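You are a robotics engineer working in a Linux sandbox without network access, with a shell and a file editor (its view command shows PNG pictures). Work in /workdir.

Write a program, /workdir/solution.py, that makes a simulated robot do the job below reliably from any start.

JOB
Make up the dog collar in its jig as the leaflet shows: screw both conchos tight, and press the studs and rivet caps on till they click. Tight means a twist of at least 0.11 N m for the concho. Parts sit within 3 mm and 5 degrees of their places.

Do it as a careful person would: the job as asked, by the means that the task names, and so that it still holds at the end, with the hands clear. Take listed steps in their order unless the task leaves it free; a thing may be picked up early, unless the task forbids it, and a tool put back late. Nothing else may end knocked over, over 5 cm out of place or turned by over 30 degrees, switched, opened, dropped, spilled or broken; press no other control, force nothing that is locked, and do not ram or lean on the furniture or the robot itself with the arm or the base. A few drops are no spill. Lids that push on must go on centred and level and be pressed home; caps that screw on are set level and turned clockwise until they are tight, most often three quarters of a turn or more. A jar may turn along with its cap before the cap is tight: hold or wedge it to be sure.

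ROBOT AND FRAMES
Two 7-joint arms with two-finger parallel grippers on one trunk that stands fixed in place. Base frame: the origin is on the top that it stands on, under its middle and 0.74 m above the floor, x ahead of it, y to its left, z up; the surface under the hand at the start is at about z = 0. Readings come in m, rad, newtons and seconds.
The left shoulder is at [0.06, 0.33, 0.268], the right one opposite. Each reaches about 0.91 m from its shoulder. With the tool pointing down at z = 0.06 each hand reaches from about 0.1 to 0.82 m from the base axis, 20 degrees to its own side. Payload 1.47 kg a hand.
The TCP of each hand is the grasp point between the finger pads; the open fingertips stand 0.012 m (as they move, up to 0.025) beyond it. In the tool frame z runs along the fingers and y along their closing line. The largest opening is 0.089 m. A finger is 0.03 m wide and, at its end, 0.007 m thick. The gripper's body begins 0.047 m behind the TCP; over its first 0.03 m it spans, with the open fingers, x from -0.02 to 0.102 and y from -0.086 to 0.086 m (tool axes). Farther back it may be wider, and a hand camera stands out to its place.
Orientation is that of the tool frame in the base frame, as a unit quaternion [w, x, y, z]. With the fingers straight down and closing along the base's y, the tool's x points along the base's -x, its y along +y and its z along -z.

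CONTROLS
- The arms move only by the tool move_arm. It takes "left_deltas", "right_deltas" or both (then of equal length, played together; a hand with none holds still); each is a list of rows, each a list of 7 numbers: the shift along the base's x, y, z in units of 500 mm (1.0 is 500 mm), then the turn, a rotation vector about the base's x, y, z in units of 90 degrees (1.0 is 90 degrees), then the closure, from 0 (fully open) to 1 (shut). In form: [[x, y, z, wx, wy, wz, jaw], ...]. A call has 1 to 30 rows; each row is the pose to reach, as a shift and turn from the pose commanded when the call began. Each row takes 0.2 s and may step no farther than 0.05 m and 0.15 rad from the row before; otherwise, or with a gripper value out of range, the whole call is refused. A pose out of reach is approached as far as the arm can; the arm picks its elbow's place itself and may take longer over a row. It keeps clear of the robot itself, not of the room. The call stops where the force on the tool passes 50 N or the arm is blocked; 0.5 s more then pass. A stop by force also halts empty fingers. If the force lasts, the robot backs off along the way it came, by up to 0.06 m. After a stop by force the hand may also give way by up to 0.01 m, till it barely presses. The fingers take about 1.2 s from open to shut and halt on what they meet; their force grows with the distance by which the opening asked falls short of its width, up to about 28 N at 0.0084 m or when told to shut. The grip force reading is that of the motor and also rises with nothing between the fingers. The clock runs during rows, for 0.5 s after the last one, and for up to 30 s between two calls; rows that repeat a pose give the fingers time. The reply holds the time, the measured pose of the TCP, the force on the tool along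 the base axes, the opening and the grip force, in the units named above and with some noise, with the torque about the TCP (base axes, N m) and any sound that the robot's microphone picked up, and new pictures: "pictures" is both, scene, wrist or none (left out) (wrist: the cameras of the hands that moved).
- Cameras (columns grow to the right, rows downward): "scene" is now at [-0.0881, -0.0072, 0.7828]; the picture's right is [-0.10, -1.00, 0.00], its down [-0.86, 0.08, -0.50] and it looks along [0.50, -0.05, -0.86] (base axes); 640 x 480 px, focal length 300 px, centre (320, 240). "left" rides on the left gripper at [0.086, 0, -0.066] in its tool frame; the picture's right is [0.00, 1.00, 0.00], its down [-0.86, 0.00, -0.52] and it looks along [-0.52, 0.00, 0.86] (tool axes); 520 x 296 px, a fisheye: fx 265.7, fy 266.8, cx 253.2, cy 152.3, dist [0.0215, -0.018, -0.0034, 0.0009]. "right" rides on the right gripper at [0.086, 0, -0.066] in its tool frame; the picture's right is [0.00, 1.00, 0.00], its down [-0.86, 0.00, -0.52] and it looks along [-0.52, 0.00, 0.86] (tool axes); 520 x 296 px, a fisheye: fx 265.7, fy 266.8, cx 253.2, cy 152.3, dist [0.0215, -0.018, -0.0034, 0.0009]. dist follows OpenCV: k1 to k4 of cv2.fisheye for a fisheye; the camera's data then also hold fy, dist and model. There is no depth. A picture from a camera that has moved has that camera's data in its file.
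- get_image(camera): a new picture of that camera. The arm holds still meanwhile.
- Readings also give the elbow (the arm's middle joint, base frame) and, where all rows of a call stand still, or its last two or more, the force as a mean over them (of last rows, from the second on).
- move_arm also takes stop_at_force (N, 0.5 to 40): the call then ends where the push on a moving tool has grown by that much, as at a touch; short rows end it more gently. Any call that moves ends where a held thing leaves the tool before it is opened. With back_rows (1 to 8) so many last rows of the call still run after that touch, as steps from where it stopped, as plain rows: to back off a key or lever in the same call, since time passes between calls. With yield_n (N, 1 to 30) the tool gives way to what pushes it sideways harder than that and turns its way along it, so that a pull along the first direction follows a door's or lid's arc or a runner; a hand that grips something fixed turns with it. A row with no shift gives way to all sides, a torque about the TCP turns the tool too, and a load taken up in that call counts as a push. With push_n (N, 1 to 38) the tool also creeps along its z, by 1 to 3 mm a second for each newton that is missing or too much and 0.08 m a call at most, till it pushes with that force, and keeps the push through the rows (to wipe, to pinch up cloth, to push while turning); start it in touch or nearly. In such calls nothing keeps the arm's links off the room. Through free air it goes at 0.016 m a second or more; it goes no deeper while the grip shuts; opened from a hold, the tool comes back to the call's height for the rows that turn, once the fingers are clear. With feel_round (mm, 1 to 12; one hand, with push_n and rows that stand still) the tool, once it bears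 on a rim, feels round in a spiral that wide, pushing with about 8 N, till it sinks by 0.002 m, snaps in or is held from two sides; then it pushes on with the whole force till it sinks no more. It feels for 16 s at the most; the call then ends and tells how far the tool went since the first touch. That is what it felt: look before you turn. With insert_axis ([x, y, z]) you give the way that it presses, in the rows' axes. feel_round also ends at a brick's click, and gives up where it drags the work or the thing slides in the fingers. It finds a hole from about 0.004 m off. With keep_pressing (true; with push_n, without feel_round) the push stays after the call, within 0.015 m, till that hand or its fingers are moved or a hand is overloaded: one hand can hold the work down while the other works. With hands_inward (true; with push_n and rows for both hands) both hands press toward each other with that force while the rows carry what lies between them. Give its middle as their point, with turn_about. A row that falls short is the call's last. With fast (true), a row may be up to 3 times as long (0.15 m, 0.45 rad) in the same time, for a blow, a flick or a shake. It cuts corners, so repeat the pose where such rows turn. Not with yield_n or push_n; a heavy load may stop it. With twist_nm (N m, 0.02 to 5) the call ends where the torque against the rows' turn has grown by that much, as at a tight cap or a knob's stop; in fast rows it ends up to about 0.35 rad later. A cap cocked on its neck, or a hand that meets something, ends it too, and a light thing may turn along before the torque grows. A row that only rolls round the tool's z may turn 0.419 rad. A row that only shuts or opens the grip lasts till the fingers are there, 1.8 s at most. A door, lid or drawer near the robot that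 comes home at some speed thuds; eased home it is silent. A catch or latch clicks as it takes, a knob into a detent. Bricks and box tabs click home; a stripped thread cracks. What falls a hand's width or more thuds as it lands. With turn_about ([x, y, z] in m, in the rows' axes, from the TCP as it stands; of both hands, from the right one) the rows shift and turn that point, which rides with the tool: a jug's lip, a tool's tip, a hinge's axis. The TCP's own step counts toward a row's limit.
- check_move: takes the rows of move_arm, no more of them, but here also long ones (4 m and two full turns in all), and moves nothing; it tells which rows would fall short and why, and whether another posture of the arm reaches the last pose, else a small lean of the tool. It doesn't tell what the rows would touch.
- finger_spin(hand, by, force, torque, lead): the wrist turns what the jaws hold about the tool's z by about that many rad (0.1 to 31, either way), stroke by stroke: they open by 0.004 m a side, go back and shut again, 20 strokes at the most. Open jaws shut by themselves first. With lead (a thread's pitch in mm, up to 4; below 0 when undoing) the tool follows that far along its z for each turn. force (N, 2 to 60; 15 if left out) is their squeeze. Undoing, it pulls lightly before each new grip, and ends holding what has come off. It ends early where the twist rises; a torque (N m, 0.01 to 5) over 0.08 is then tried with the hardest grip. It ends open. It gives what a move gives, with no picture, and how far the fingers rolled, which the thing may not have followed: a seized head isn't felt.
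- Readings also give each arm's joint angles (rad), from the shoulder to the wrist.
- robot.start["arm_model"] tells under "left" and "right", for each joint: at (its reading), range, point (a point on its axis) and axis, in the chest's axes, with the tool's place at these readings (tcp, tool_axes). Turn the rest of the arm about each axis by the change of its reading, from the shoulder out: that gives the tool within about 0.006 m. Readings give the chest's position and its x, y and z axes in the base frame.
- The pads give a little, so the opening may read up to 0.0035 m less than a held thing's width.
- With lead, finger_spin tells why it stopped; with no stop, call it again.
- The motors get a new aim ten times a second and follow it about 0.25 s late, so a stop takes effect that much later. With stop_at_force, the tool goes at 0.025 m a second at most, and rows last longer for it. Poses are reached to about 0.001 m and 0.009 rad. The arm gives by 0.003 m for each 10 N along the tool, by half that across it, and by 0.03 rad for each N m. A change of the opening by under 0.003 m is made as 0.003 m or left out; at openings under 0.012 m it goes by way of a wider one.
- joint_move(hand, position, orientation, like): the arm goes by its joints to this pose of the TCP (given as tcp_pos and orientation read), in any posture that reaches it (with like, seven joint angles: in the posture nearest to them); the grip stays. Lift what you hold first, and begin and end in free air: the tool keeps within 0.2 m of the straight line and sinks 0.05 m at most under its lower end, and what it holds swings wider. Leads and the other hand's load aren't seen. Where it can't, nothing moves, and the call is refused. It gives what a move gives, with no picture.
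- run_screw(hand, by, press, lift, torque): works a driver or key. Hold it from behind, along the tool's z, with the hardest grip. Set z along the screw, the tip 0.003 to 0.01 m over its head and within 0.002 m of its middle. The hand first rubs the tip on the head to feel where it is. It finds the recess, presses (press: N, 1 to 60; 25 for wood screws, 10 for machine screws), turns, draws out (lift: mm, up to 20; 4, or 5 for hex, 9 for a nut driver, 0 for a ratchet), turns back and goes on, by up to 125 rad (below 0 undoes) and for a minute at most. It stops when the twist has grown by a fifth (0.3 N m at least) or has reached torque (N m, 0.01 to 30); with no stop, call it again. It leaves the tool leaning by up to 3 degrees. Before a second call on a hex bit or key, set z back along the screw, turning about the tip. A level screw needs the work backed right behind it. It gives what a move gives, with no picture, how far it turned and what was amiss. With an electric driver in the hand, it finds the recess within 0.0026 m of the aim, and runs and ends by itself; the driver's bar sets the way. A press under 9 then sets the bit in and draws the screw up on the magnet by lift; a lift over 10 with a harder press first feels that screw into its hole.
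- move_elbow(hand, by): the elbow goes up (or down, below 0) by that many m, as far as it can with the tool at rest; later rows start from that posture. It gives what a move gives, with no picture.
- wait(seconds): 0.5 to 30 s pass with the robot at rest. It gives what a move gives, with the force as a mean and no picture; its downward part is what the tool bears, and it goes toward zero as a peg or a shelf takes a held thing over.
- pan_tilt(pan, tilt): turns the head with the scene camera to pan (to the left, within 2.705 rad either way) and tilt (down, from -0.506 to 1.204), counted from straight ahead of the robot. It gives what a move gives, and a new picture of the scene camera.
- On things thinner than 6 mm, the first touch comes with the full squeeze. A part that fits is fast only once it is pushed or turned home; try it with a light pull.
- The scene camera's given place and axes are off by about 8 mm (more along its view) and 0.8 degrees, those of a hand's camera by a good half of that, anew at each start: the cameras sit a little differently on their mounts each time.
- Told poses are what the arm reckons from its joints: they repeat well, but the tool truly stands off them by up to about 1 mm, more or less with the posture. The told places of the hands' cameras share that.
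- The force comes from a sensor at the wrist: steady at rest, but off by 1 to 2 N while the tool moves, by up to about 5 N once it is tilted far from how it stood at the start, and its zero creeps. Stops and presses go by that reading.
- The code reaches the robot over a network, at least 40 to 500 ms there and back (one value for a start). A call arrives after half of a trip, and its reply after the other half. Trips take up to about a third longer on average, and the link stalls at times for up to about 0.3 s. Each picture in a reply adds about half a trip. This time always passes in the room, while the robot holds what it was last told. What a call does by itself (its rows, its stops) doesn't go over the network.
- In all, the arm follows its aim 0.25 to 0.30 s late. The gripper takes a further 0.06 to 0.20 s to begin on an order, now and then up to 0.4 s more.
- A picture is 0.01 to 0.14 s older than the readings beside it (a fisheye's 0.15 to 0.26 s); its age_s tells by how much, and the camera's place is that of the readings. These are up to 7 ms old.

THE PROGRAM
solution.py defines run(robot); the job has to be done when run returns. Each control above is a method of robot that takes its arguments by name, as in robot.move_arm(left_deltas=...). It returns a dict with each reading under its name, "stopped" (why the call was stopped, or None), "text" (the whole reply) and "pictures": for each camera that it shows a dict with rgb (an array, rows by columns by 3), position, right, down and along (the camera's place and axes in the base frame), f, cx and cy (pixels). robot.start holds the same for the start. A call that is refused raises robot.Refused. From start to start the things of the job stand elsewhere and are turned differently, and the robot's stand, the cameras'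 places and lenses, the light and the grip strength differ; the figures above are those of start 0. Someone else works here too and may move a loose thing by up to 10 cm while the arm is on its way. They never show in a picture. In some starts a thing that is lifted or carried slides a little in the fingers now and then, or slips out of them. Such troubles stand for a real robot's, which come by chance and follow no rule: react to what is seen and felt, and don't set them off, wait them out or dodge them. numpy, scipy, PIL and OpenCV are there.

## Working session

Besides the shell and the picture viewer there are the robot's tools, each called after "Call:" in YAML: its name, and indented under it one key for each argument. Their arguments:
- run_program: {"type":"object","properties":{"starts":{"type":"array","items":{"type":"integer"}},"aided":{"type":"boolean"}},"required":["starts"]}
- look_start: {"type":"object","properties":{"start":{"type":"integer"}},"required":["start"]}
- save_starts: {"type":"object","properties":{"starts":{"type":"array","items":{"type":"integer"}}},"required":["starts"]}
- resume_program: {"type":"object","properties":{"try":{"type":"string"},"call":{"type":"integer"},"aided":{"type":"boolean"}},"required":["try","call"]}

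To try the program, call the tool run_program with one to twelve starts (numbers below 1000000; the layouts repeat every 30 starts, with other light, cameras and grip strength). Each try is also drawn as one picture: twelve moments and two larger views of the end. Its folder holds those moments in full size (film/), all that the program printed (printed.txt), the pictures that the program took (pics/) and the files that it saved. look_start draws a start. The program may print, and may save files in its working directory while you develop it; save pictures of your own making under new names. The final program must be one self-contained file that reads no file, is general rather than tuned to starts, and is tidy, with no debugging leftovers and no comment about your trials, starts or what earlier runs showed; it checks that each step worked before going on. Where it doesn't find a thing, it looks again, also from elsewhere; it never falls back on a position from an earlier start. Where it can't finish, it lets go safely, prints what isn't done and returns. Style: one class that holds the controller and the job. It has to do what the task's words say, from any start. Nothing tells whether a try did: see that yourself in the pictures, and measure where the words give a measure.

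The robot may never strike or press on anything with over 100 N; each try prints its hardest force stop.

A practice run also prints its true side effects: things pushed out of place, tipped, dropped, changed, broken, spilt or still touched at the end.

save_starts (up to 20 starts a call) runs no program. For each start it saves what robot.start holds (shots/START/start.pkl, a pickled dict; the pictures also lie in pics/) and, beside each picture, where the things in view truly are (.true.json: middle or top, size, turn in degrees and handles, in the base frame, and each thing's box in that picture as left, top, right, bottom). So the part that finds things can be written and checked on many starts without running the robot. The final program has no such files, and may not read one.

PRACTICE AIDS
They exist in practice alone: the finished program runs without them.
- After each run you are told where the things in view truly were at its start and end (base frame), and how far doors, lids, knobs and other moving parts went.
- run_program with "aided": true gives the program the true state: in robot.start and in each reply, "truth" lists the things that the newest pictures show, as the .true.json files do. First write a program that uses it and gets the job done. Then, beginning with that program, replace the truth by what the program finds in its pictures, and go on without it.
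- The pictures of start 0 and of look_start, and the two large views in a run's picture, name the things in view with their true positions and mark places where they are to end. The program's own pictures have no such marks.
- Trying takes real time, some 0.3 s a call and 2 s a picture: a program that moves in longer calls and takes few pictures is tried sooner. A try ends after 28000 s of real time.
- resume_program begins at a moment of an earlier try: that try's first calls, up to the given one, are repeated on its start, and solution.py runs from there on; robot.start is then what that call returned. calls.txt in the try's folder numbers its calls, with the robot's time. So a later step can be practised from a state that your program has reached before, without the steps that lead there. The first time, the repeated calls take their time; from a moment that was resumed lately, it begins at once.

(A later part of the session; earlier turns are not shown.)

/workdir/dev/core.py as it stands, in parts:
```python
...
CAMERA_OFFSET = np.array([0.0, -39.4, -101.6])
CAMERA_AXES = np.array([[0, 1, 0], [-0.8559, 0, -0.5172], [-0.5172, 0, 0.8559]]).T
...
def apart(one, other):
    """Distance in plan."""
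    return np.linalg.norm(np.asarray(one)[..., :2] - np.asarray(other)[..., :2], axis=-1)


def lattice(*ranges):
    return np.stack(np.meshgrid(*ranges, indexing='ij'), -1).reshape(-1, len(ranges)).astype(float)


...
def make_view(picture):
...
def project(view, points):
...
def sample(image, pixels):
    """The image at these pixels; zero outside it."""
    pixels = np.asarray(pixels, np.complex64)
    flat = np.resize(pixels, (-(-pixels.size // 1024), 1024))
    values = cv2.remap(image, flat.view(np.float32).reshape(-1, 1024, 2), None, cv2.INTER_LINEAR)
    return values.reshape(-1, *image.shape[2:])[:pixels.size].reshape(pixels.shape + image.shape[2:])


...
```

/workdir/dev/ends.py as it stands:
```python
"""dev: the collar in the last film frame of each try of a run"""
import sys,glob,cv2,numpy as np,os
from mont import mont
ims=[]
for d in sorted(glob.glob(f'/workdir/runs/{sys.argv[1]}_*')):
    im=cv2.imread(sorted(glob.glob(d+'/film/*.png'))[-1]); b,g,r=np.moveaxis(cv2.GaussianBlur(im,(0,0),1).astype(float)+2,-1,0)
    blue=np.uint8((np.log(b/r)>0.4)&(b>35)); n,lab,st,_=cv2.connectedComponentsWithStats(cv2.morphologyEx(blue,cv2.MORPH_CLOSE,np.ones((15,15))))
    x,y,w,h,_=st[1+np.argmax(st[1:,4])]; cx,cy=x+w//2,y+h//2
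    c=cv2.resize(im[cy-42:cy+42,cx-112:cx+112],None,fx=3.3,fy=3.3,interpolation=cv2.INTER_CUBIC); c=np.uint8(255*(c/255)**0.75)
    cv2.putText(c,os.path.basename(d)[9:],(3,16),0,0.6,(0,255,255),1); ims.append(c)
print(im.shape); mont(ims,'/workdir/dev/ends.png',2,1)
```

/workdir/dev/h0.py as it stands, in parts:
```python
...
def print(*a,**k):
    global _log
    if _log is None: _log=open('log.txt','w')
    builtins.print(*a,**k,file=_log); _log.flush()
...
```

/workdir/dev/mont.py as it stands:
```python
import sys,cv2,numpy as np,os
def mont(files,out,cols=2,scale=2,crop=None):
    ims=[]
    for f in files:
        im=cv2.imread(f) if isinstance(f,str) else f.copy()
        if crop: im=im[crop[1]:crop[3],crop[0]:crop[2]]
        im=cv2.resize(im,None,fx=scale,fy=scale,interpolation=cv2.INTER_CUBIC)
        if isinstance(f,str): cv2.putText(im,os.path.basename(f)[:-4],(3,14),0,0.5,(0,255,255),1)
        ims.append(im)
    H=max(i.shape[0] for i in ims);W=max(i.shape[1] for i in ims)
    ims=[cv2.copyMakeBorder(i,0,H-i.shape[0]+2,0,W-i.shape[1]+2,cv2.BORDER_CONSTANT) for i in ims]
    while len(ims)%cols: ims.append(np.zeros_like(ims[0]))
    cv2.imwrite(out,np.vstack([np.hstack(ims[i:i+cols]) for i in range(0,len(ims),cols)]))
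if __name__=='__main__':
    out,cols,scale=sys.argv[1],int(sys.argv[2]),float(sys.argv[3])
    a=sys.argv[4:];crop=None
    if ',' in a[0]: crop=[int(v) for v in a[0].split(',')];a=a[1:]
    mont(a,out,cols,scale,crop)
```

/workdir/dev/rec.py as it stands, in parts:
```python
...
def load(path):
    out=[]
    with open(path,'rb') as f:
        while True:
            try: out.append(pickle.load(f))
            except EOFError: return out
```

Call:
run_program:
  starts: [278,279,280,281,282,283,284,285,286,287,288,289]
  aided: false

```text
start 278: the program ran to its end; ended at 1478 s after 623 calls; force stops 0; side effects: none; picture: runs/044_start278/film.png
truly, at the start (base frame, m): tan face strap middle [0.413, -0.005, 0.024], turned -90.0 degrees; brass collar plate middle [0.338, 0.07, 0.022], turned -90.0 degrees; red rosette middle [0.338, -0.105, 0.023], turned -90.0 degrees; red rosette middle [0.338, -0.165, 0.023], turned -90.0 degrees; lead ring tab middle [0.411, 0.257, 0.036], turned -90.0 degrees; rivet cap middle [0.46, 0.213, 0.006], turned -80.0 degrees; rivet cap middle [0.48, -0.083, 0.006], turned 173.0 degrees; concho middle [0.49, 0.142, 0.007], turned -135.0 degrees; concho middle [0.368, -0.349, 0.007], turned 106.0 degrees; cone stud middle [0.482, 0.263, 0.007], turned 150.0 degrees; cone stud middle [0.327, 0.185, 0.019], turned 104.0 degrees; cone stud middle [0.46, 0.061, 0.007], turned 55.0 degrees; cone stud middle [0.455, -0.235, 0.006], turned 3.0 degrees; cone stud middle [0.319, -0.241, 0.019], turned 10.0 degrees; cone stud middle [0.34, -0.308, 0.019], turned -57.0 degrees; collar leaflet middle [0.623, 0.015, 0.133], turned -84.0 degrees
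truly, at the end (base frame, m): tan face strap middle [0.26, 0.008, 0.018], turned -90.0 degrees; brass collar plate middle [0.259, 0.007, 0.021], turned -90.0 degrees; red rosette middle [0.26, 0.103, 0.021], turned -90.0 degrees; red rosette middle [0.26, -0.088, 0.021], turned -90.0 degrees; lead ring tab middle [0.261, 0.182, 0.034], turned -91.0 degrees; rivet cap middle [0.26, 0.031, 0.028], turned -160.0 degrees; rivet cap middle [0.26, -0.017, 0.028], turned 102.0 degrees; concho middle [0.26, 0.103, 0.029], turned -160.0 degrees; concho middle [0.26, -0.089, 0.029], turned 106.0 degrees; cone stud middle [0.26, 0.065, 0.029], turned 106.0 degrees; cone stud middle [0.26, -0.159, 0.029], turned 151.0 degrees; cone stud middle [0.26, -0.051, 0.029], turned -113.0 degrees; folded orange t-shirt middle [0.163, 0.766, 0.029], turned -89.0 degrees; folded orange t-shirt middle [0.18, 0.771, 0.009], turned -91.0 degrees
The collar is made up.

start 279: the program ran to its end; ended at 1553 s after 628 calls; force stops 0; side effects: none; picture: runs/044_start279/film.png
truly, at the start (base frame, m): tan face strap middle [0.363, -0.005, 0.024], turned -90.0 degrees; brass collar plate middle [0.288, 0.07, 0.022], turned -90.0 degrees; red rosette middle [0.288, -0.105, 0.023], turned -90.0 degrees; red rosette middle [0.288, -0.165, 0.023], turned -90.0 degrees; lead ring tab middle [0.361, 0.257, 0.036], turned -90.0 degrees; rivet cap middle [0.413, -0.03, 0.006], turned 15.0 degrees; rivet cap middle [0.421, 0.082, 0.006], turned -172.0 degrees; concho middle [0.314, 0.0, 0.019], turned 5.0 degrees; concho middle [0.411, -0.233, 0.007], turned -83.0 degrees; cone stud middle [0.331, 0.312, 0.019], turned -64.0 degrees; cone stud middle [0.294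, 0.253, 0.019], turned 39.0 degrees; cone stud middle [0.451, 0.252, 0.007], turned 144.0 degrees; cone stud middle [0.261, -0.314, 0.019], turned -85.0 degrees; cone stud middle [0.319, -0.234, 0.019], turned 77.0 degrees; cone stud middle [0.298, -0.306, 0.019], turned 160.0 degrees; collar leaflet middle [0.559, -0.005, 0.133], turned -90.0 degrees
truly, at the end (base frame, m): tan face strap middle [0.21, 0.008, 0.018], turned -90.0 degrees; brass collar plate middle [0.209, 0.008, 0.021], turned -89.0 degrees; red rosette middle [0.21, 0.104, 0.021], turned -90.0 degrees; red rosette middle [0.21, -0.088, 0.021], turned -90.0 degrees; lead ring tab middle [0.21, 0.183, 0.034], turned -90.0 degrees; rivet cap middle [0.21, 0.031, 0.028], turned -67.0 degrees; rivet cap middle [0.21, -0.017, 0.028], turned 155.0 degrees; concho middle [0.21, 0.103, 0.029], turned 147.0 degrees; concho middle [0.21, -0.089, 0.029], turned -7.0 degrees; cone stud middle [0.21, -0.159, 0.029], turned -136.0 degrees; cone stud middle [0.21, -0.127, 0.029], turned -24.0 degrees; cone stud middle [0.21, 0.065, 0.029], turned -7.0 degrees; cone stud middle [0.21, -0.051, 0.029], turned -28.0 degrees; folded orange t-shirt middle [0.113, 0.766, 0.029], turned -89.0 degrees; folded orange t-shirt middle [0.13, 0.771, 0.009], turned -91.0 degrees
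The collar is made up.

start 280: the program ran to its end; ended at 1448 s after 668 calls; force stops 0; side effects: none; picture: runs/044_start280/film.png
truly, at the start (base frame, m): tan face strap middle [0.413, -0.105, 0.024], turned -90.0 degrees; brass collar plate middle [0.338, -0.03, 0.022], turned -90.0 degrees; red rosette middle [0.338, -0.205, 0.023], turned -90.0 degrees; red rosette middle [0.338, -0.265, 0.023], turned -90.0 degrees; lead ring tab middle [0.411, 0.157, 0.036], turned -90.0 degrees; rivet cap middle [0.358, 0.068, 0.018], turned 89.0 degrees; rivet cap middle [0.307, 0.019, 0.018], turned 92.0 degrees; concho middle [0.464, -0.304, 0.007], turned -44.0 degrees; concho middle [0.419, -0.356, 0.019], turned 24.0 degrees; cone stud middle [0.291, 0.243, 0.006], turned 107.0 degrees; cone stud middle [0.491, 0.003, 0.007], turned 94.0 degrees; cone stud middle [0.463, -0.07, 0.007], turned -75.0 degrees; cone stud middle [0.316, -0.329, 0.019], turned -34.0 degrees; cone stud middle [0.406, -0.406, 0.019], turned 106.0 degrees; cone stud middle [0.338, -0.398, 0.019], turned 42.0 degrees; collar leaflet middle [0.609, -0.136, 0.133], turned -87.0 degrees
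truly, at the end (base frame, m): tan face strap middle [0.259, -0.092, 0.018], turned -90.0 degrees; brass collar plate middle [0.259, -0.093, 0.021], turned -90.0 degrees; red rosette middle [0.259, 0.003, 0.021], turned -92.0 degrees; red rosette middle [0.259, -0.189, 0.021], turned -90.0 degrees; lead ring tab middle [0.26, 0.083, 0.034], turned -90.0 degrees; rivet cap middle [0.26, -0.117, 0.028], turned 92.0 degrees; rivet cap middle [0.26, -0.069, 0.028], turned 32.0 degrees; concho middle [0.26, 0.003, 0.029], turned -122.0 degrees; concho middle [0.26, -0.189, 0.029], turned -44.0 degrees; cone stud middle [0.26, -0.151, 0.029], turned 153.0 degrees; cone stud middle [0.26, -0.259, 0.029], turned -44.0 degrees; folded orange t-shirt middle [0.163, 0.666, 0.029], turned -89.0 degrees; folded orange t-shirt middle [0.18, 0.671, 0.009], turned -91.0 degrees
The collar is made up.

start 281: the program ran to its end; ended at 1614 s after 695 calls; force stops 0; side effects: none; picture: runs/044_start281/film.png
truly, at the start (base frame, m): tan face strap middle [0.413, -0.105, 0.024], turned -90.0 degrees; brass collar plate middle [0.338, -0.03, 0.022], turned -90.0 degrees; red rosette middle [0.338, -0.205, 0.023], turned -90.0 degrees; red rosette middle [0.338, -0.265, 0.023], turned -90.0 degrees; lead ring tab middle [0.411, 0.157, 0.036], turned -90.0 degrees; rivet cap middle [0.455, 0.123, 0.006], turned 37.0 degrees; rivet cap middle [0.485, -0.219, 0.006], turned 172.0 degrees; concho middle [0.345, 0.043, 0.019], turned -48.0 degrees; concho middle [0.402, -0.369, 0.019], turned 157.0 degrees; cone stud middle [0.314, 0.245, 0.007], turned 103.0 degrees; cone stud middle [0.461, -0.058, 0.007], turned -35.0 degrees; cone stud middle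 [0.456, 0.045, 0.007], turned 12.0 degrees; cone stud middle [0.382, -0.454, 0.007], turned -83.0 degrees; cone stud middle [0.34, -0.422, 0.019], turned -132.0 degrees; cone stud middle [0.424, -0.454, 0.006], turned -106.0 degrees; collar board middle [0.33, -0.105, 0.013], turned -90.0 degrees
truly, at the end (base frame, m): tan face strap middle [0.259, -0.092, 0.018], turned -90.0 degrees; brass collar plate middle [0.259, -0.093, 0.021], turned -90.0 degrees; red rosette middle [0.259, 0.003, 0.021], turned -90.0 degrees; red rosette middle [0.259, -0.188, 0.021], turned -90.0 degrees; lead ring tab middle [0.26, 0.084, 0.034], turned -91.0 degrees; rivet cap middle [0.259, -0.068, 0.028], turned -29.0 degrees; rivet cap middle [0.259, -0.116, 0.028], turned -149.0 degrees; concho middle [0.259, 0.004, 0.029], turned -133.0 degrees; concho middle [0.259, -0.188, 0.029], turned -139.0 degrees; cone stud middle [0.259, -0.034, 0.029], turned 33.0 degrees; cone stud middle [0.259, 0.042, 0.029], turned 65.0 degrees; cone stud middle [0.259, -0.15, 0.029], turned 23.0 degrees; cone stud middle [0.259, -0.258, 0.029], turned 115.0 degrees; folded orange t-shirt middle [0.164, 0.666, 0.029], turned -89.0 degrees; folded orange t-shirt middle [0.181, 0.671, 0.009], turned -91.0 degrees
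Setback: the part slipped out of the fingers.
The collar is made up.

start 282: the program ran to its end; ended at 1734 s after 679 calls; force stops 0; side effects: none; picture: runs/044_start282/film.png
truly, at the start (base frame, m): tan face strap middle [0.413, -0.105, 0.024], turned -90.0 degrees; brass collar plate middle [0.338, -0.03, 0.022], turned -90.0 degrees; red rosette middle [0.338, -0.205, 0.023], turned -90.0 degrees; red rosette middle [0.338, -0.265, 0.023], turned -90.0 degrees; lead ring tab middle [0.411, 0.157, 0.036], turned -90.0 degrees; rivet cap middle [0.507, 0.126, 0.006], turned 58.0 degrees; rivet cap middle [0.454, 0.024, 0.006], turned -91.0 degrees; concho middle [0.467, -0.159, 0.007], turned 118.0 degrees; concho middle [0.299, -0.451, 0.007], turned -112.0 degrees; cone stud middle [0.319, 0.222, 0.019], turned -15.0 degrees; cone stud middle [0.43, 0.116, 0.019], turned 7.0 degrees; cone stud middle [0.467, -0.049, 0.007], turned 156.0 degrees; cone stud middle [0.359, -0.419, 0.019], turned 85.0 degrees; cone stud middle [0.401, -0.404, 0.019], turned -113.0 degrees; cone stud middle [0.375, -0.328, 0.019], turned 61.0 degrees; collar leaflet middle [0.621, -0.159, 0.133], turned -96.0 degrees
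truly, at the end (base frame, m): tan face strap middle [0.259, -0.093, 0.018], turned -90.0 degrees; brass collar plate middle [0.259, -0.093, 0.021], turned -91.0 degrees; red rosette middle [0.259, 0.003, 0.021], turned -97.0 degrees; red rosette middle [0.259, -0.189, 0.021], turned -91.0 degrees; lead ring tab middle [0.259, 0.083, 0.034], turned -91.0 degrees; rivet cap middle [0.259, -0.069, 0.028], turned 5.0 degrees; rivet cap middle [0.259, -0.117, 0.028], turned 160.0 degrees; concho middle [0.259, 0.003, 0.029], turned 101.0 degrees; concho middle [0.259, -0.189, 0.029], turned 153.0 degrees; cone stud middle [0.259, -0.035, 0.029], turned 30.0 degrees; cone stud middle [0.259, -0.259, 0.029], turned -7.0 degrees; cone stud middle [0.259, -0.151, 0.029], turned -126.0 degrees; folded orange t-shirt middle [0.163, 0.666, 0.029], turned -89.0 degrees; folded orange t-shirt middle [0.18, 0.671, 0.009], turned -91.0 degrees
Setback: the concho is not where it was expected.
The collar is made up.

start 283: the program ran to its end; ended at 1866 s after 718 calls; force stops 0; side effects: none; picture: runs/044_start283/film.png
truly, at the start (base frame, m): tan face strap middle [0.363, -0.105, 0.024], turned -90.0 degrees; brass collar plate middle [0.288, -0.03, 0.022], turned -90.0 degrees; red rosette middle [0.288, -0.205, 0.023], turned -90.0 degrees; red rosette middle [0.288, -0.265, 0.023], turned -90.0 degrees; lead ring tab middle [0.361, 0.157, 0.036], turned -90.0 degrees; rivet cap middle [0.307, -0.107, 0.018], turned 129.0 degrees; rivet cap middle [0.324, -0.041, 0.018], turned -75.0 degrees; concho middle [0.425, -0.241, 0.007], turned 78.0 degrees; concho middle [0.348, -0.346, 0.019], turned -11.0 degrees; cone stud middle [0.234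, 0.221, 0.019], turned 105.0 degrees; cone stud middle [0.439, 0.02, 0.007], turned -18.0 degrees; cone stud middle [0.43, -0.038, 0.007], turned -144.0 degrees; cone stud middle [0.298, -0.368, 0.019], turned 93.0 degrees; cone stud middle [0.41, -0.323, 0.007], turned -174.0 degrees; cone stud middle [0.396, -0.421, 0.019], turned 78.0 degrees; collar leaflet middle [0.579, -0.038, 0.133], turned -93.0 degrees
truly, at the end (base frame, m): tan face strap middle [0.209, -0.094, 0.018], turned -90.0 degrees; brass collar plate middle [0.209, -0.093, 0.021], turned -90.0 degrees; red rosette middle [0.209, 0.003, 0.021], turned -88.0 degrees; red rosette middle [0.209, -0.189, 0.021], turned -90.0 degrees; lead ring tab middle [0.21, 0.082, 0.034], turned -90.0 degrees; rivet cap middle [0.209, -0.117, 0.028], turned 169.0 degrees; concho middle [0.209, 0.003, 0.029], turned 148.0 degrees; concho middle [0.209, -0.189, 0.029], turned -97.0 degrees; cone stud middle [0.21, -0.259, 0.029], turned 179.0 degrees; cone stud middle [0.209, -0.151, 0.029], turned -137.0 degrees; cone stud middle [0.21, -0.227, 0.029], turned -85.0 degrees; folded orange t-shirt middle [0.113, 0.666, 0.029], turned -89.0 degrees; folded orange t-shirt middle [0.13, 0.671, 0.009], turned -91.0 degrees; orange t-shirt middle [0.536, 0.703, 0.048], its own corners (two of the hem, then the upper outer ends) [[0.443, 0.695, 0.007], [0.547, 0.721, 0.006], [0.456, 0.577, 0.016], [0.468, 0.762, 0.005]], the middle of its top edge [0.646, 0.671, 0.008], 12% lying open; washing box middle [0.545, 0.68, 0.043], turned -90.0 degrees
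Setback: the part slipped out of the fingers.
Setback: the fingers did not close on the part as planned.
Setback: no clear route for the right arm.
The collar is made up.

start 284: the program ran to its end; ended at 1565 s after 716 calls; force stops 0; side effects: none; picture: runs/044_start284/film.png
truly, at the start (base frame, m): tan face strap middle [0.413, -0.005, 0.024], turned -90.0 degrees; brass collar plate middle [0.338, 0.07, 0.022], turned -90.0 degrees; red rosette middle [0.338, -0.105, 0.023], turned -90.0 degrees; red rosette middle [0.338, -0.165, 0.023], turned -90.0 degrees; lead ring tab middle [0.411, 0.257, 0.036], turned -90.0 degrees; rivet cap middle [0.33, 0.211, 0.018], turned 77.0 degrees; rivet cap middle [0.482, 0.081, 0.006], turned 165.0 degrees; concho middle [0.345, -0.047, 0.019], turned -22.0 degrees; concho middle [0.437, -0.252, 0.019], turned -155.0 degrees; cone stud middle [0.377, 0.304, 0.019], turned -53.0 degrees; cone stud middle [0.372, 0.065, 0.019], turned 147.0 degrees; cone stud middle [0.457, 0.162, 0.007], turned 177.0 degrees; cone stud middle [0.317, -0.305, 0.019], turned 25.0 degrees; cone stud middle [0.373, -0.26, 0.019], turned -153.0 degrees; cone stud middle [0.335, -0.344, 0.007], turned -77.0 degrees; collar leaflet middle [0.603, -0.029, 0.133], turned -93.0 degrees
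truly, at the end (base frame, m): tan face strap middle [0.26, 0.008, 0.018], turned -90.0 degrees; brass collar plate middle [0.26, 0.007, 0.021], turned -90.0 degrees; red rosette middle [0.259, 0.104, 0.021], turned -90.0 degrees; red rosette middle [0.26, -0.088, 0.021], turned -90.0 degrees; lead ring tab middle [0.259, 0.183, 0.034], turned -91.0 degrees; rivet cap middle [0.26, 0.031, 0.028], turned 33.0 degrees; rivet cap middle [0.26, -0.017, 0.028], turned -168.0 degrees; concho middle [0.26, 0.103, 0.029], turned -54.0 degrees; concho middle [0.26, -0.089, 0.029], turned -163.0 degrees; cone stud middle [0.26, 0.141, 0.029], turned 174.0 degrees; cone stud middle [0.26, 0.173, 0.033], turned -84.0 degrees; cone stud middle [0.26, -0.159, 0.029], turned -101.0 degrees; cone stud middle [0.26, -0.051, 0.029], turned -63.0 degrees; cone stud middle [0.26, 0.065, 0.029], turned -55.0 degrees; cone stud middle [0.26, -0.127, 0.029], turned -155.0 degrees; folded orange t-shirt middle [0.163, 0.766, 0.029], turned -89.0 degrees
Setback: the part slipped out of the fingers.
The collar is made up.

start 285: the program ran to its end; ended at 1515 s after 654 calls; force stops 0; side effects: none; picture: runs/044_start285/film.png
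truly, at the start (base frame, m): tan face strap middle [0.363, -0.055, 0.024], turned -90.0 degrees; brass collar plate middle [0.288, 0.02, 0.022], turned -90.0 degrees; red rosette middle [0.288, -0.155, 0.023], turned -90.0 degrees; red rosette middle [0.288, -0.215, 0.023], turned -90.0 degrees; lead ring tab middle [0.361, 0.207, 0.036], turned -90.0 degrees; rivet cap middle [0.446, 0.122, 0.006], turned -168.0 degrees; rivet cap middle [0.449, -0.003, 0.006], turned 93.0 degrees; concho middle [0.269, -0.072, 0.019], turned -94.0 degrees; concho middle [0.358, -0.335, 0.019], turned 48.0 degrees; cone stud middle [0.411, 0.283, 0.007], turned 81.0 degrees; cone stud middle [0.317, 0.156, 0.019], turned 96.0 degrees; cone stud middle [0.438, 0.079, 0.007], turned 10.0 degrees; cone stud middle [0.258, -0.358, 0.019], turned 1.0 degrees; cone stud middle [0.324, -0.402, 0.007], turned -49.0 degrees; cone stud middle [0.397, -0.367, 0.019], turned -89.0 degrees; collar leaflet middle [0.564, -0.091, 0.133], turned -93.0 degrees
truly, at the end (base frame, m): tan face strap middle [0.21, -0.043, 0.018], turned -90.0 degrees; brass collar plate middle [0.209, -0.043, 0.021], turned -90.0 degrees; red rosette middle [0.21, 0.052, 0.021], turned -91.0 degrees; red rosette middle [0.209, -0.139, 0.021], turned -90.0 degrees; lead ring tab middle [0.209, 0.133, 0.034], turned -90.0 degrees; rivet cap middle [0.21, -0.067, 0.028], turned -173.0 degrees; rivet cap middle [0.21, -0.019, 0.028], turned 96.0 degrees; concho middle [0.21, 0.053, 0.029], turned -95.0 degrees; concho middle [0.21, -0.139, 0.029], turned 167.0 degrees; cone stud middle [0.21, 0.015, 0.029], turned -56.0 degrees; cone stud middle [0.209, 0.123, 0.033], turned 38.0 degrees; cone stud middle [0.21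, 0.091, 0.029], turned 145.0 degrees; cone stud middle [0.21, -0.101, 0.029], turned -169.0 degrees; cone stud middle [0.21, -0.209, 0.029], turned 159.0 degrees; folded orange t-shirt middle [0.113, 0.716, 0.029], turned -89.0 degrees; folded orange t-shirt middle [0.13, 0.721, 0.009], turned -91.0 degrees
Setback: the cap has been moved.
Setback: the cap is not where it was expected.
The collar is made up.

start 286: the program ran to its end; ended at 1445 s after 603 calls; force stops 0; side effects: none; picture: runs/044_start286/film.png
truly, at the start (base frame, m): tan face strap middle [0.413, -0.005, 0.024], turned -90.0 degrees; brass collar plate middle [0.338, 0.07, 0.022], turned -90.0 degrees; red rosette middle [0.338, -0.105, 0.023], turned -90.0 degrees; red rosette middle [0.338, -0.165, 0.023], turned -90.0 degrees; lead ring tab middle [0.411, 0.257, 0.036], turned -90.0 degrees; rivet cap middle [0.458, -0.127, 0.006], turned -22.0 degrees; rivet cap middle [0.473, -0.199, 0.006], turned 58.0 degrees; concho middle [0.346, -0.003, 0.019], turned 82.0 degrees; concho middle [0.376, -0.33, 0.019], turned 149.0 degrees; cone stud middle [0.314, 0.32, 0.019], turned 87.0 degrees; cone stud middle [0.501, 0.15, 0.007], turned 7.0 degrees; cone stud middle [0.334, -0.053, 0.019], turned 60.0 degrees; cone stud middle [0.373, -0.288, 0.019], turned 21.0 degrees; cone stud middle [0.457, -0.315, 0.009], turned 3.0 degrees; cone stud middle [0.41, -0.288, 0.019], turned 8.0 degrees; cream sewing spool middle [0.37, -0.43, 0.022], turned -90.0 degrees
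truly, at the end (base frame, m): tan face strap middle [0.26, 0.006, 0.018], turned -90.0 degrees; brass collar plate middle [0.26, 0.007, 0.021], turned -90.0 degrees; red rosette middle [0.26, 0.103, 0.021], turned -91.0 degrees; red rosette middle [0.26, -0.089, 0.021], turned -89.0 degrees; lead ring tab middle [0.26, 0.182, 0.034], turned -89.0 degrees; rivet cap middle [0.26, 0.031, 0.028], turned -115.0 degrees; rivet cap middle [0.26, -0.017, 0.028], turned 54.0 degrees; concho middle [0.26, 0.103, 0.029], turned 92.0 degrees; concho middle [0.26, -0.089, 0.029], turned 171.0 degrees; cone stud middle [0.26, 0.173, 0.033], turned 177.0 degrees; cone stud middle [0.26, 0.065, 0.029], turned 78.0 degrees; cone stud middle [0.26, 0.141, 0.029], turned 98.0 degrees; cone stud middle [0.26, -0.051, 0.029], turned 134.0 degrees; cone stud middle [0.26, -0.159, 0.029], turned 27.0 degrees; folded orange t-shirt middle [0.164, 0.766, 0.029], turned -89.0 degrees; folded orange t-shirt middle [0.181, 0.771, 0.009], turned -91.0 degrees
The collar is made up.

start 287: the program ran to its end; ended at 1742 s after 754 calls; force stops 0; side effects: none; picture: runs/044_start287/film.png
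truly, at the start (base frame, m): tan face strap middle [0.413, -0.005, 0.024], turned -90.0 degrees; brass collar plate middle [0.338, 0.07, 0.022], turned -90.0 degrees; red rosette middle [0.338, -0.105, 0.023], turned -90.0 degrees; red rosette middle [0.338, -0.165, 0.023], turned -90.0 degrees; lead ring tab middle [0.411, 0.257, 0.036], turned -90.0 degrees; rivet cap middle [0.488, 0.011, 0.006], turned -33.0 degrees; rivet cap middle [0.48, -0.121, 0.006], turned 163.0 degrees; concho middle [0.477, 0.051, 0.007], turned -100.0 degrees; concho middle [0.3, -0.347, 0.012], turned 105.0 degrees; cone stud middle [0.251, 0.346, 0.006], turned 96.0 degrees; cone stud middle [0.373, 0.139, 0.019], turned -152.0 degrees; cone stud middle [0.503, 0.229, 0.007], turned 72.0 degrees; cone stud middle [0.462, -0.281, 0.007], turned 115.0 degrees; cone stud middle [0.367, -0.237, 0.019], turned 73.0 degrees; cone stud middle [0.4, -0.345, 0.007], turned -91.0 degrees; collar board middle [0.33, -0.005, 0.013], turned -90.0 degrees
truly, at the end (base frame, m): tan face strap middle [0.259, 0.008, 0.018], turned -90.0 degrees; brass collar plate middle [0.259, 0.008, 0.021], turned -90.0 degrees; red rosette middle [0.26, 0.103, 0.021], turned -90.0 degrees; red rosette middle [0.26, -0.089, 0.021], turned -90.0 degrees; lead ring tab middle [0.26, 0.182, 0.034], turned -91.0 degrees; rivet cap middle [0.26, -0.017, 0.028], turned -4.0 degrees; concho middle [0.26, 0.103, 0.029], turned -178.0 degrees; concho middle [0.26, -0.089, 0.029], turned 148.0 degrees; cone stud middle [0.26, -0.127, 0.029], turned 45.0 degrees; cone stud middle [0.26, -0.051, 0.029], turned -83.0 degrees; cone stud middle [0.26, -0.159, 0.029], turned 104.0 degrees; folded orange t-shirt middle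 [0.164, 0.766, 0.029], turned -89.0 degrees; folded orange t-shirt middle [0.181, 0.771, 0.009], turned -91.0 degrees
Setback: the fingers did not close on the part as planned.
Setback: the stud is not where it was expected.
Setback: the part slipped out of the fingers.
Setback: the part slipped out of the fingers.
The collar is made up.

start 288: the program ran to its end; ended at 1394 s after 611 calls; force stops 0; side effects: none; picture: runs/044_start288/film.png
truly, at the start (base frame, m): tan face strap middle [0.363, -0.055, 0.024], turned -90.0 degrees; brass collar plate middle [0.288, 0.02, 0.022], turned -90.0 degrees; red rosette middle [0.288, -0.155, 0.023], turned -90.0 degrees; red rosette middle [0.288, -0.215, 0.023], turned -90.0 degrees; lead ring tab middle [0.361, 0.207, 0.036], turned -90.0 degrees; rivet cap middle [0.439, 0.156, 0.006], turned 66.0 degrees; rivet cap middle [0.326, -0.101, 0.018], turned -84.0 degrees; concho middle [0.418, -0.132, 0.007], turned -46.0 degrees; concho middle [0.332, -0.317, 0.019], turned -166.0 degrees; cone stud middle [0.32, 0.239, 0.019], turned -18.0 degrees; cone stud middle [0.413, 0.084, 0.009], turned -8.0 degrees; cone stud middle [0.315, -0.045, 0.019], turned 160.0 degrees; cone stud middle [0.288, -0.27, 0.021], turned 90.0 degrees; cone stud middle [0.259, -0.279, 0.019], turned -15.0 degrees; cone stud middle [0.412, -0.272, 0.007], turned 142.0 degrees; collar leaflet middle [0.556, -0.001, 0.133], turned -90.0 degrees
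truly, at the end (base frame, m): tan face strap middle [0.21, -0.044, 0.018], turned -90.0 degrees; brass collar plate middle [0.21, -0.044, 0.021], turned -90.0 degrees; red rosette middle [0.21, 0.053, 0.021], turned -96.0 degrees; red rosette middle [0.21, -0.139, 0.021], turned -90.0 degrees; lead ring tab middle [0.209, 0.132, 0.034], turned -91.0 degrees; rivet cap middle [0.21, -0.067, 0.028], turned 82.0 degrees; rivet cap middle [0.21, -0.019, 0.028], turned -66.0 degrees; concho middle [0.21, 0.053, 0.029], turned -135.0 degrees; concho middle [0.21, -0.139, 0.029], turned -83.0 degrees; cone stud middle [0.21, 0.091, 0.029], turned 150.0 degrees; cone stud middle [0.21, 0.123, 0.033], turned -85.0 degrees; cone stud middle [0.21, -0.101, 0.029], turned 11.0 degrees; cone stud middle [0.21, -0.209, 0.029], turned 25.0 degrees; cone stud middle [0.21, 0.015, 0.029], turned -59.0 degrees; cone stud middle [0.21, -0.177, 0.029], turned 21.0 degrees; folded orange t-shirt middle [0.113, 0.716, 0.029], turned -89.0 degrees
The collar is made up.

start 289: the program ran to its end; ended at 1367 s after 602 calls; force stops 0; side effects: none; picture: runs/044_start289/film.png
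truly, at the start (base frame, m): tan face strap middle [0.363, 0.045, 0.024], turned -90.0 degrees; brass collar plate middle [0.288, 0.12, 0.022], turned -90.0 degrees; red rosette middle [0.288, -0.055, 0.023], turned -90.0 degrees; red rosette middle [0.288, -0.115, 0.023], turned -90.0 degrees; lead ring tab middle [0.361, 0.307, 0.036], turned -90.0 degrees; rivet cap middle [0.428, 0.098, 0.006], turned 127.0 degrees; rivet cap middle [0.414, 0.134, 0.006], turned -1.0 degrees; concho middle [0.288, -0.001, 0.019], turned 90.0 degrees; concho middle [0.338, -0.185, 0.019], turned 7.0 degrees; cone stud middle [0.32, 0.312, 0.019], turned -73.0 degrees; cone stud middle [0.288, 0.29, 0.021], turned 90.0 degrees; cone stud middle [0.442, 0.222, 0.007], turned 96.0 degrees; cone stud middle [0.354, -0.296, 0.006], turned 100.0 degrees; cone stud middle [0.388, -0.229, 0.019], turned -14.0 degrees; cone stud middle [0.243, -0.275, 0.019], turned 58.0 degrees; collar leaflet middle [0.57, 0.047, 0.133], turned -89.0 degrees
truly, at the end (base frame, m): tan face strap middle [0.209, 0.057, 0.018], turned -90.0 degrees; brass collar plate middle [0.209, 0.057, 0.021], turned -90.0 degrees; red rosette middle [0.209, 0.154, 0.021], turned -88.0 degrees; red rosette middle [0.209, -0.039, 0.021], turned -88.0 degrees; lead ring tab middle [0.208, 0.234, 0.034], turned -84.0 degrees; rivet cap middle [0.209, 0.081, 0.028], turned 122.0 degrees; rivet cap middle [0.209, 0.033, 0.028], turned -93.0 degrees; concho middle [0.209, 0.153, 0.029], turned 66.0 degrees; concho middle [0.209, -0.039, 0.029], turned 19.0 degrees; cone stud middle [0.209, 0.191, 0.029], turned 140.0 degrees; cone stud middle [0.209, 0.223, 0.033], turned -170.0 degrees; cone stud middle [0.209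, 0.115, 0.029], turned -9.0 degrees; cone stud middle [0.209, -0.109, 0.029], turned 6.0 degrees; cone stud middle [0.209, -0.001, 0.029], turned 114.0 degrees; folded orange t-shirt middle [0.114, 0.816, 0.029], turned -89.0 degrees; folded orange t-shirt middle [0.131, 0.821, 0.009], turned -91.0 degrees
The collar is made up.
```

```bash
cd /workdir && dev/py ends.py 044 && cat > dev/track.py <<'EOF'
"""dev: plan views of a place from each wrist picture that shows it: track.py RUN x y z"""
import sys,glob,json,os,cv2,numpy as np
from core import *
from mont import mont
run=sys.argv[1]; P=np.array(sys.argv[2:5],float); first=int(sys.argv[5]); ims=[]
g=np.arange(-36,36,0.4); plan=lattice(P[0]-g,P[1]-g,[P[2]]).reshape(len(g),len(g),3)
for f in sorted(glob.glob(f'/workdir/runs/{run}/pics/*t.png'),key=lambda f:int(os.path.basename(f).split('_')[0])):
    if int(os.path.basename(f).split('_')[0])<first: continue
    v=make_view(dict(json.load(open(f[:-3]+'json')),rgb=cv2.imread(f))); px=project(v,P)
    if 20<px.real<500 and 15<px.imag<280 and np.linalg.norm(v.origin-P)<250:
        im=np.uint8(255*(sample(v.rgb,project(v,plan))/255)**0.6); cv2.putText(im,os.path.basename(f)[:5],(2,12),0,0.45,(0,255,255),1); ims.append(im)
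print(len(ims)); mont(ims[:32],'/workdir/dev/track.png',8,1)
EOF
dev/py track.py 044_start289 209 233 24 280
```

```text
(400, 640, 3)
12
```

View /workdir/dev/ends.png

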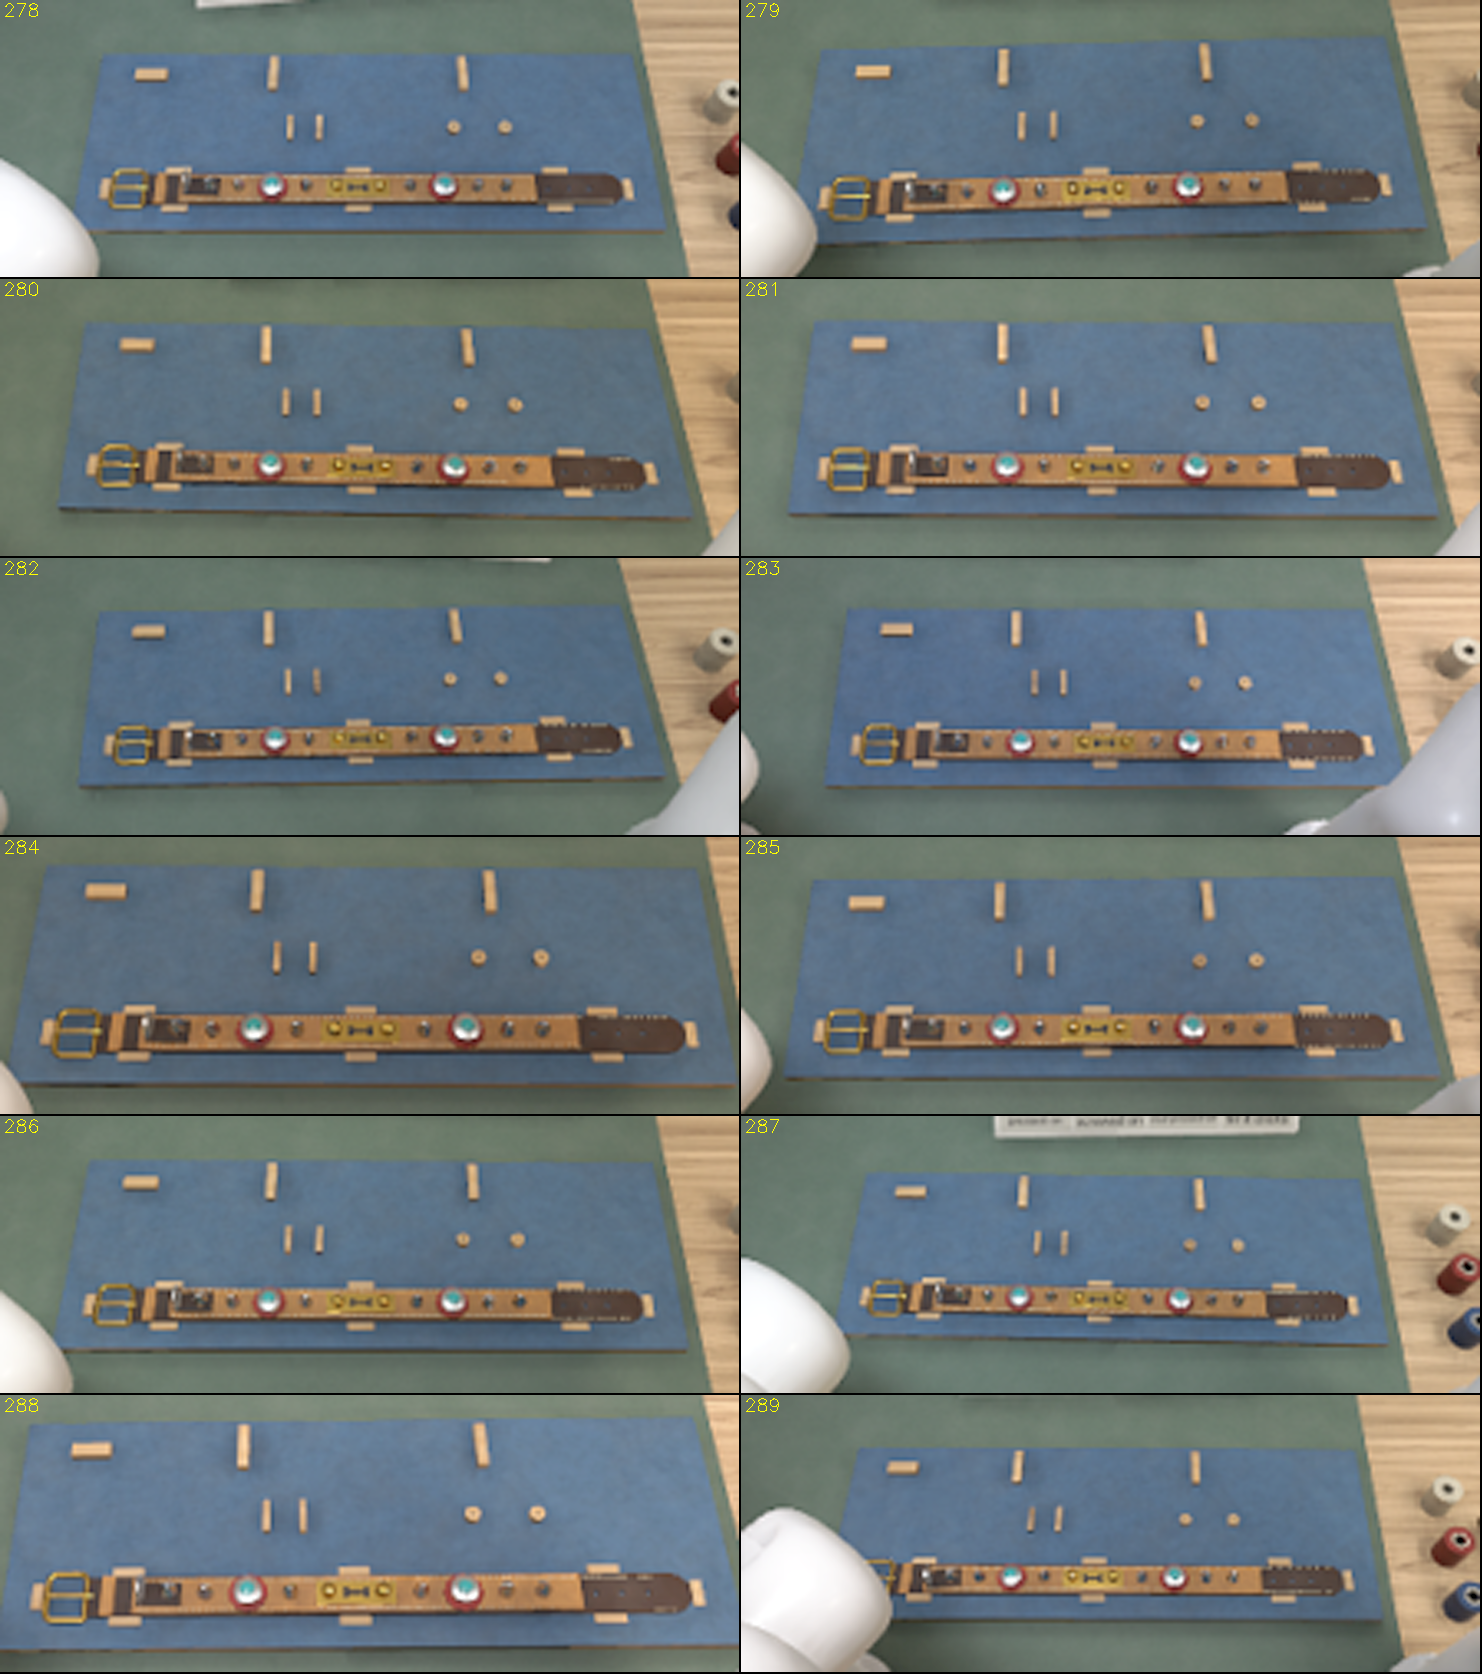

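View /workdir/dev/track.png

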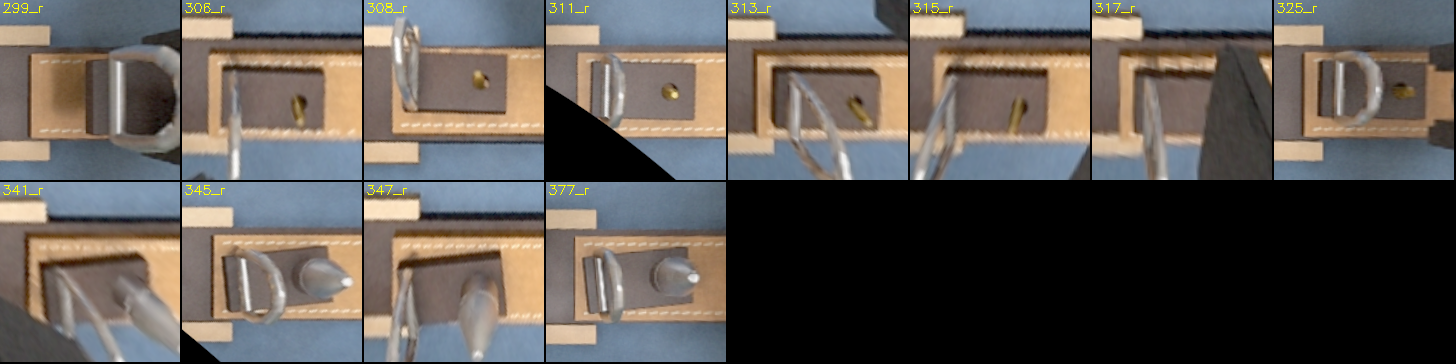

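```bash
cd /workdir && cat > dev/t_ring.py <<'EOF'
import sys,glob,json,os,pickle,numpy as np
from core import *
np.set_printoptions(precision=1,suppress=True)
L=pickle.load(open('layouts.pkl','rb'))
for d in sorted(glob.glob('/workdir/runs/04[14]_*')):
    n=int(d[-3:]); s=np.array([t for t in L[n%30] if 'face strap' in t['name']][0]['centre'])*1000; post=s[:2]+[-153,178]
    for f in sorted(glob.glob(d+'/pics/*t.json'),key=lambda f:int(os.path.basename(f).split('_')[0])):
        p=json.load(open(f)); A=np.array([p['right'],p['down'],p['along']]).T; tool=A@CAMERA_AXES.T; tcp=np.array(p['position'])*1000-A@CAMERA_OFFSET
        if apart(tcp,post)<12 and 72<tcp[2]<82: print(d[-12:],os.path.basename(f)[:-5],'tcp-post',tcp[:2]-post,f'z {tcp[2]:.1f} heading {np.degrees(np.arctan2(tool[1,0],tool[0,0])):.0f}')
EOF
dev/py t_ring.py; awk '$1>=232 && $1<=268{printf "%s:%s:%s ", $1, $2, substr($4,1,1)}' runs/044_start289/calls.txt; echo; ls runs/044_start289/pics | grep png | sort -n | awk -F_ '$1<=341' | wc -l; P=/workdir/runs/044_start289/pics; dev/py mont.py /workdir/dev/m289.png 2 1.4 $P/317_right.png $P/325_right.png $P/341_right.png $P/347_right.png
```

```text
041_start265 393_right tcp-post [-0.1  0.8] z 77.4 heading 90
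041_start266 362_right tcp-post [-0.5 -1.1] z 77.4 heading 90
041_start267 467_right tcp-post [-1.6  2.2] z 78.5 heading 90
041_start268 420_left tcp-post [-1.  -0.4] z 77.0 heading -90
041_start270 380_right tcp-post [-1.6 -0.8] z 78.0 heading 90
041_start271 1152_right tcp-post [-0.4  0.8] z 78.3 heading 90
041_start272 374_right tcp-post [ 0.5 -1.3] z 77.7 heading 90
041_start273 382_right tcp-post [-1.3 -1.3] z 77.6 heading 90
041_start274 404_right tcp-post [ 0.8 -1. ] z 78.4 heading 90
041_start275 380_right tcp-post [0.5 0.3] z 78.0 heading 90
041_start276 376_right tcp-post [ 0.8 -1.4] z 77.9 heading 90
041_start277 506_right tcp-post [ 0.8 -0.2] z 77.5 heading 90
044_start278 358_right tcp-post [-1.4  0.2] z 78.0 heading 90
044_start279 361_right tcp-post [0.6 0.4] z 77.7 heading 90
044_start280 402_right tcp-post [-0.1  0.5] z 78.4 heading 90
044_start281 399_right tcp-post [-1.8  0.2] z 77.6 heading 90
044_start282 419_left tcp-post [-2.   1.1] z 77.1 heading -90
044_start283 423_right tcp-post [-0.7  1.1] z 78.7 heading 90
044_start284 408_right tcp-post [ 1.3 -0.2] z 77.6 heading 90
044_start285 386_right tcp-post [-0.5  1.2] z 78.6 heading 90
044_start286 352_right tcp-post [-0.8 -0.4] z 77.9 heading 90
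044_start287 380_right tcp-post [-1.5 -0.8] z 79.3 heading 90
044_start288 338_right tcp-post [ 0.8 -9.9] z 78.3 heading 90
044_start289 325_right tcp-post [-1.5 -0.1] z 78.0 heading 90
232:562.3:j 233:563.3:m 234:564.4:m 235:567.3:m 236:568.3:m 237:569.2:m 238:571.3:m 239:573.0:m 240:574.4:m 241:575.5:m 242:576.9:m 243:636.7:f 244:638.4:m 245:639.4:m 246:640.9:m 247:689.6:f 248:691.2:m 249:692.2:m 250:696.6:j 251:698.5:m 252:700.6:m 253:703.3:m 254:705.1:m 255:706.3:m 256:707.4:m 257:708.2:m 258:710.0:j 259:711.0:m 260:712.2:m 261:713.4:m 262:715.7:m 263:717.5:m 264:718.6:m 265:720.7:j 266:722.5:m 267:725.8:j 268:726.9:m 
70
```

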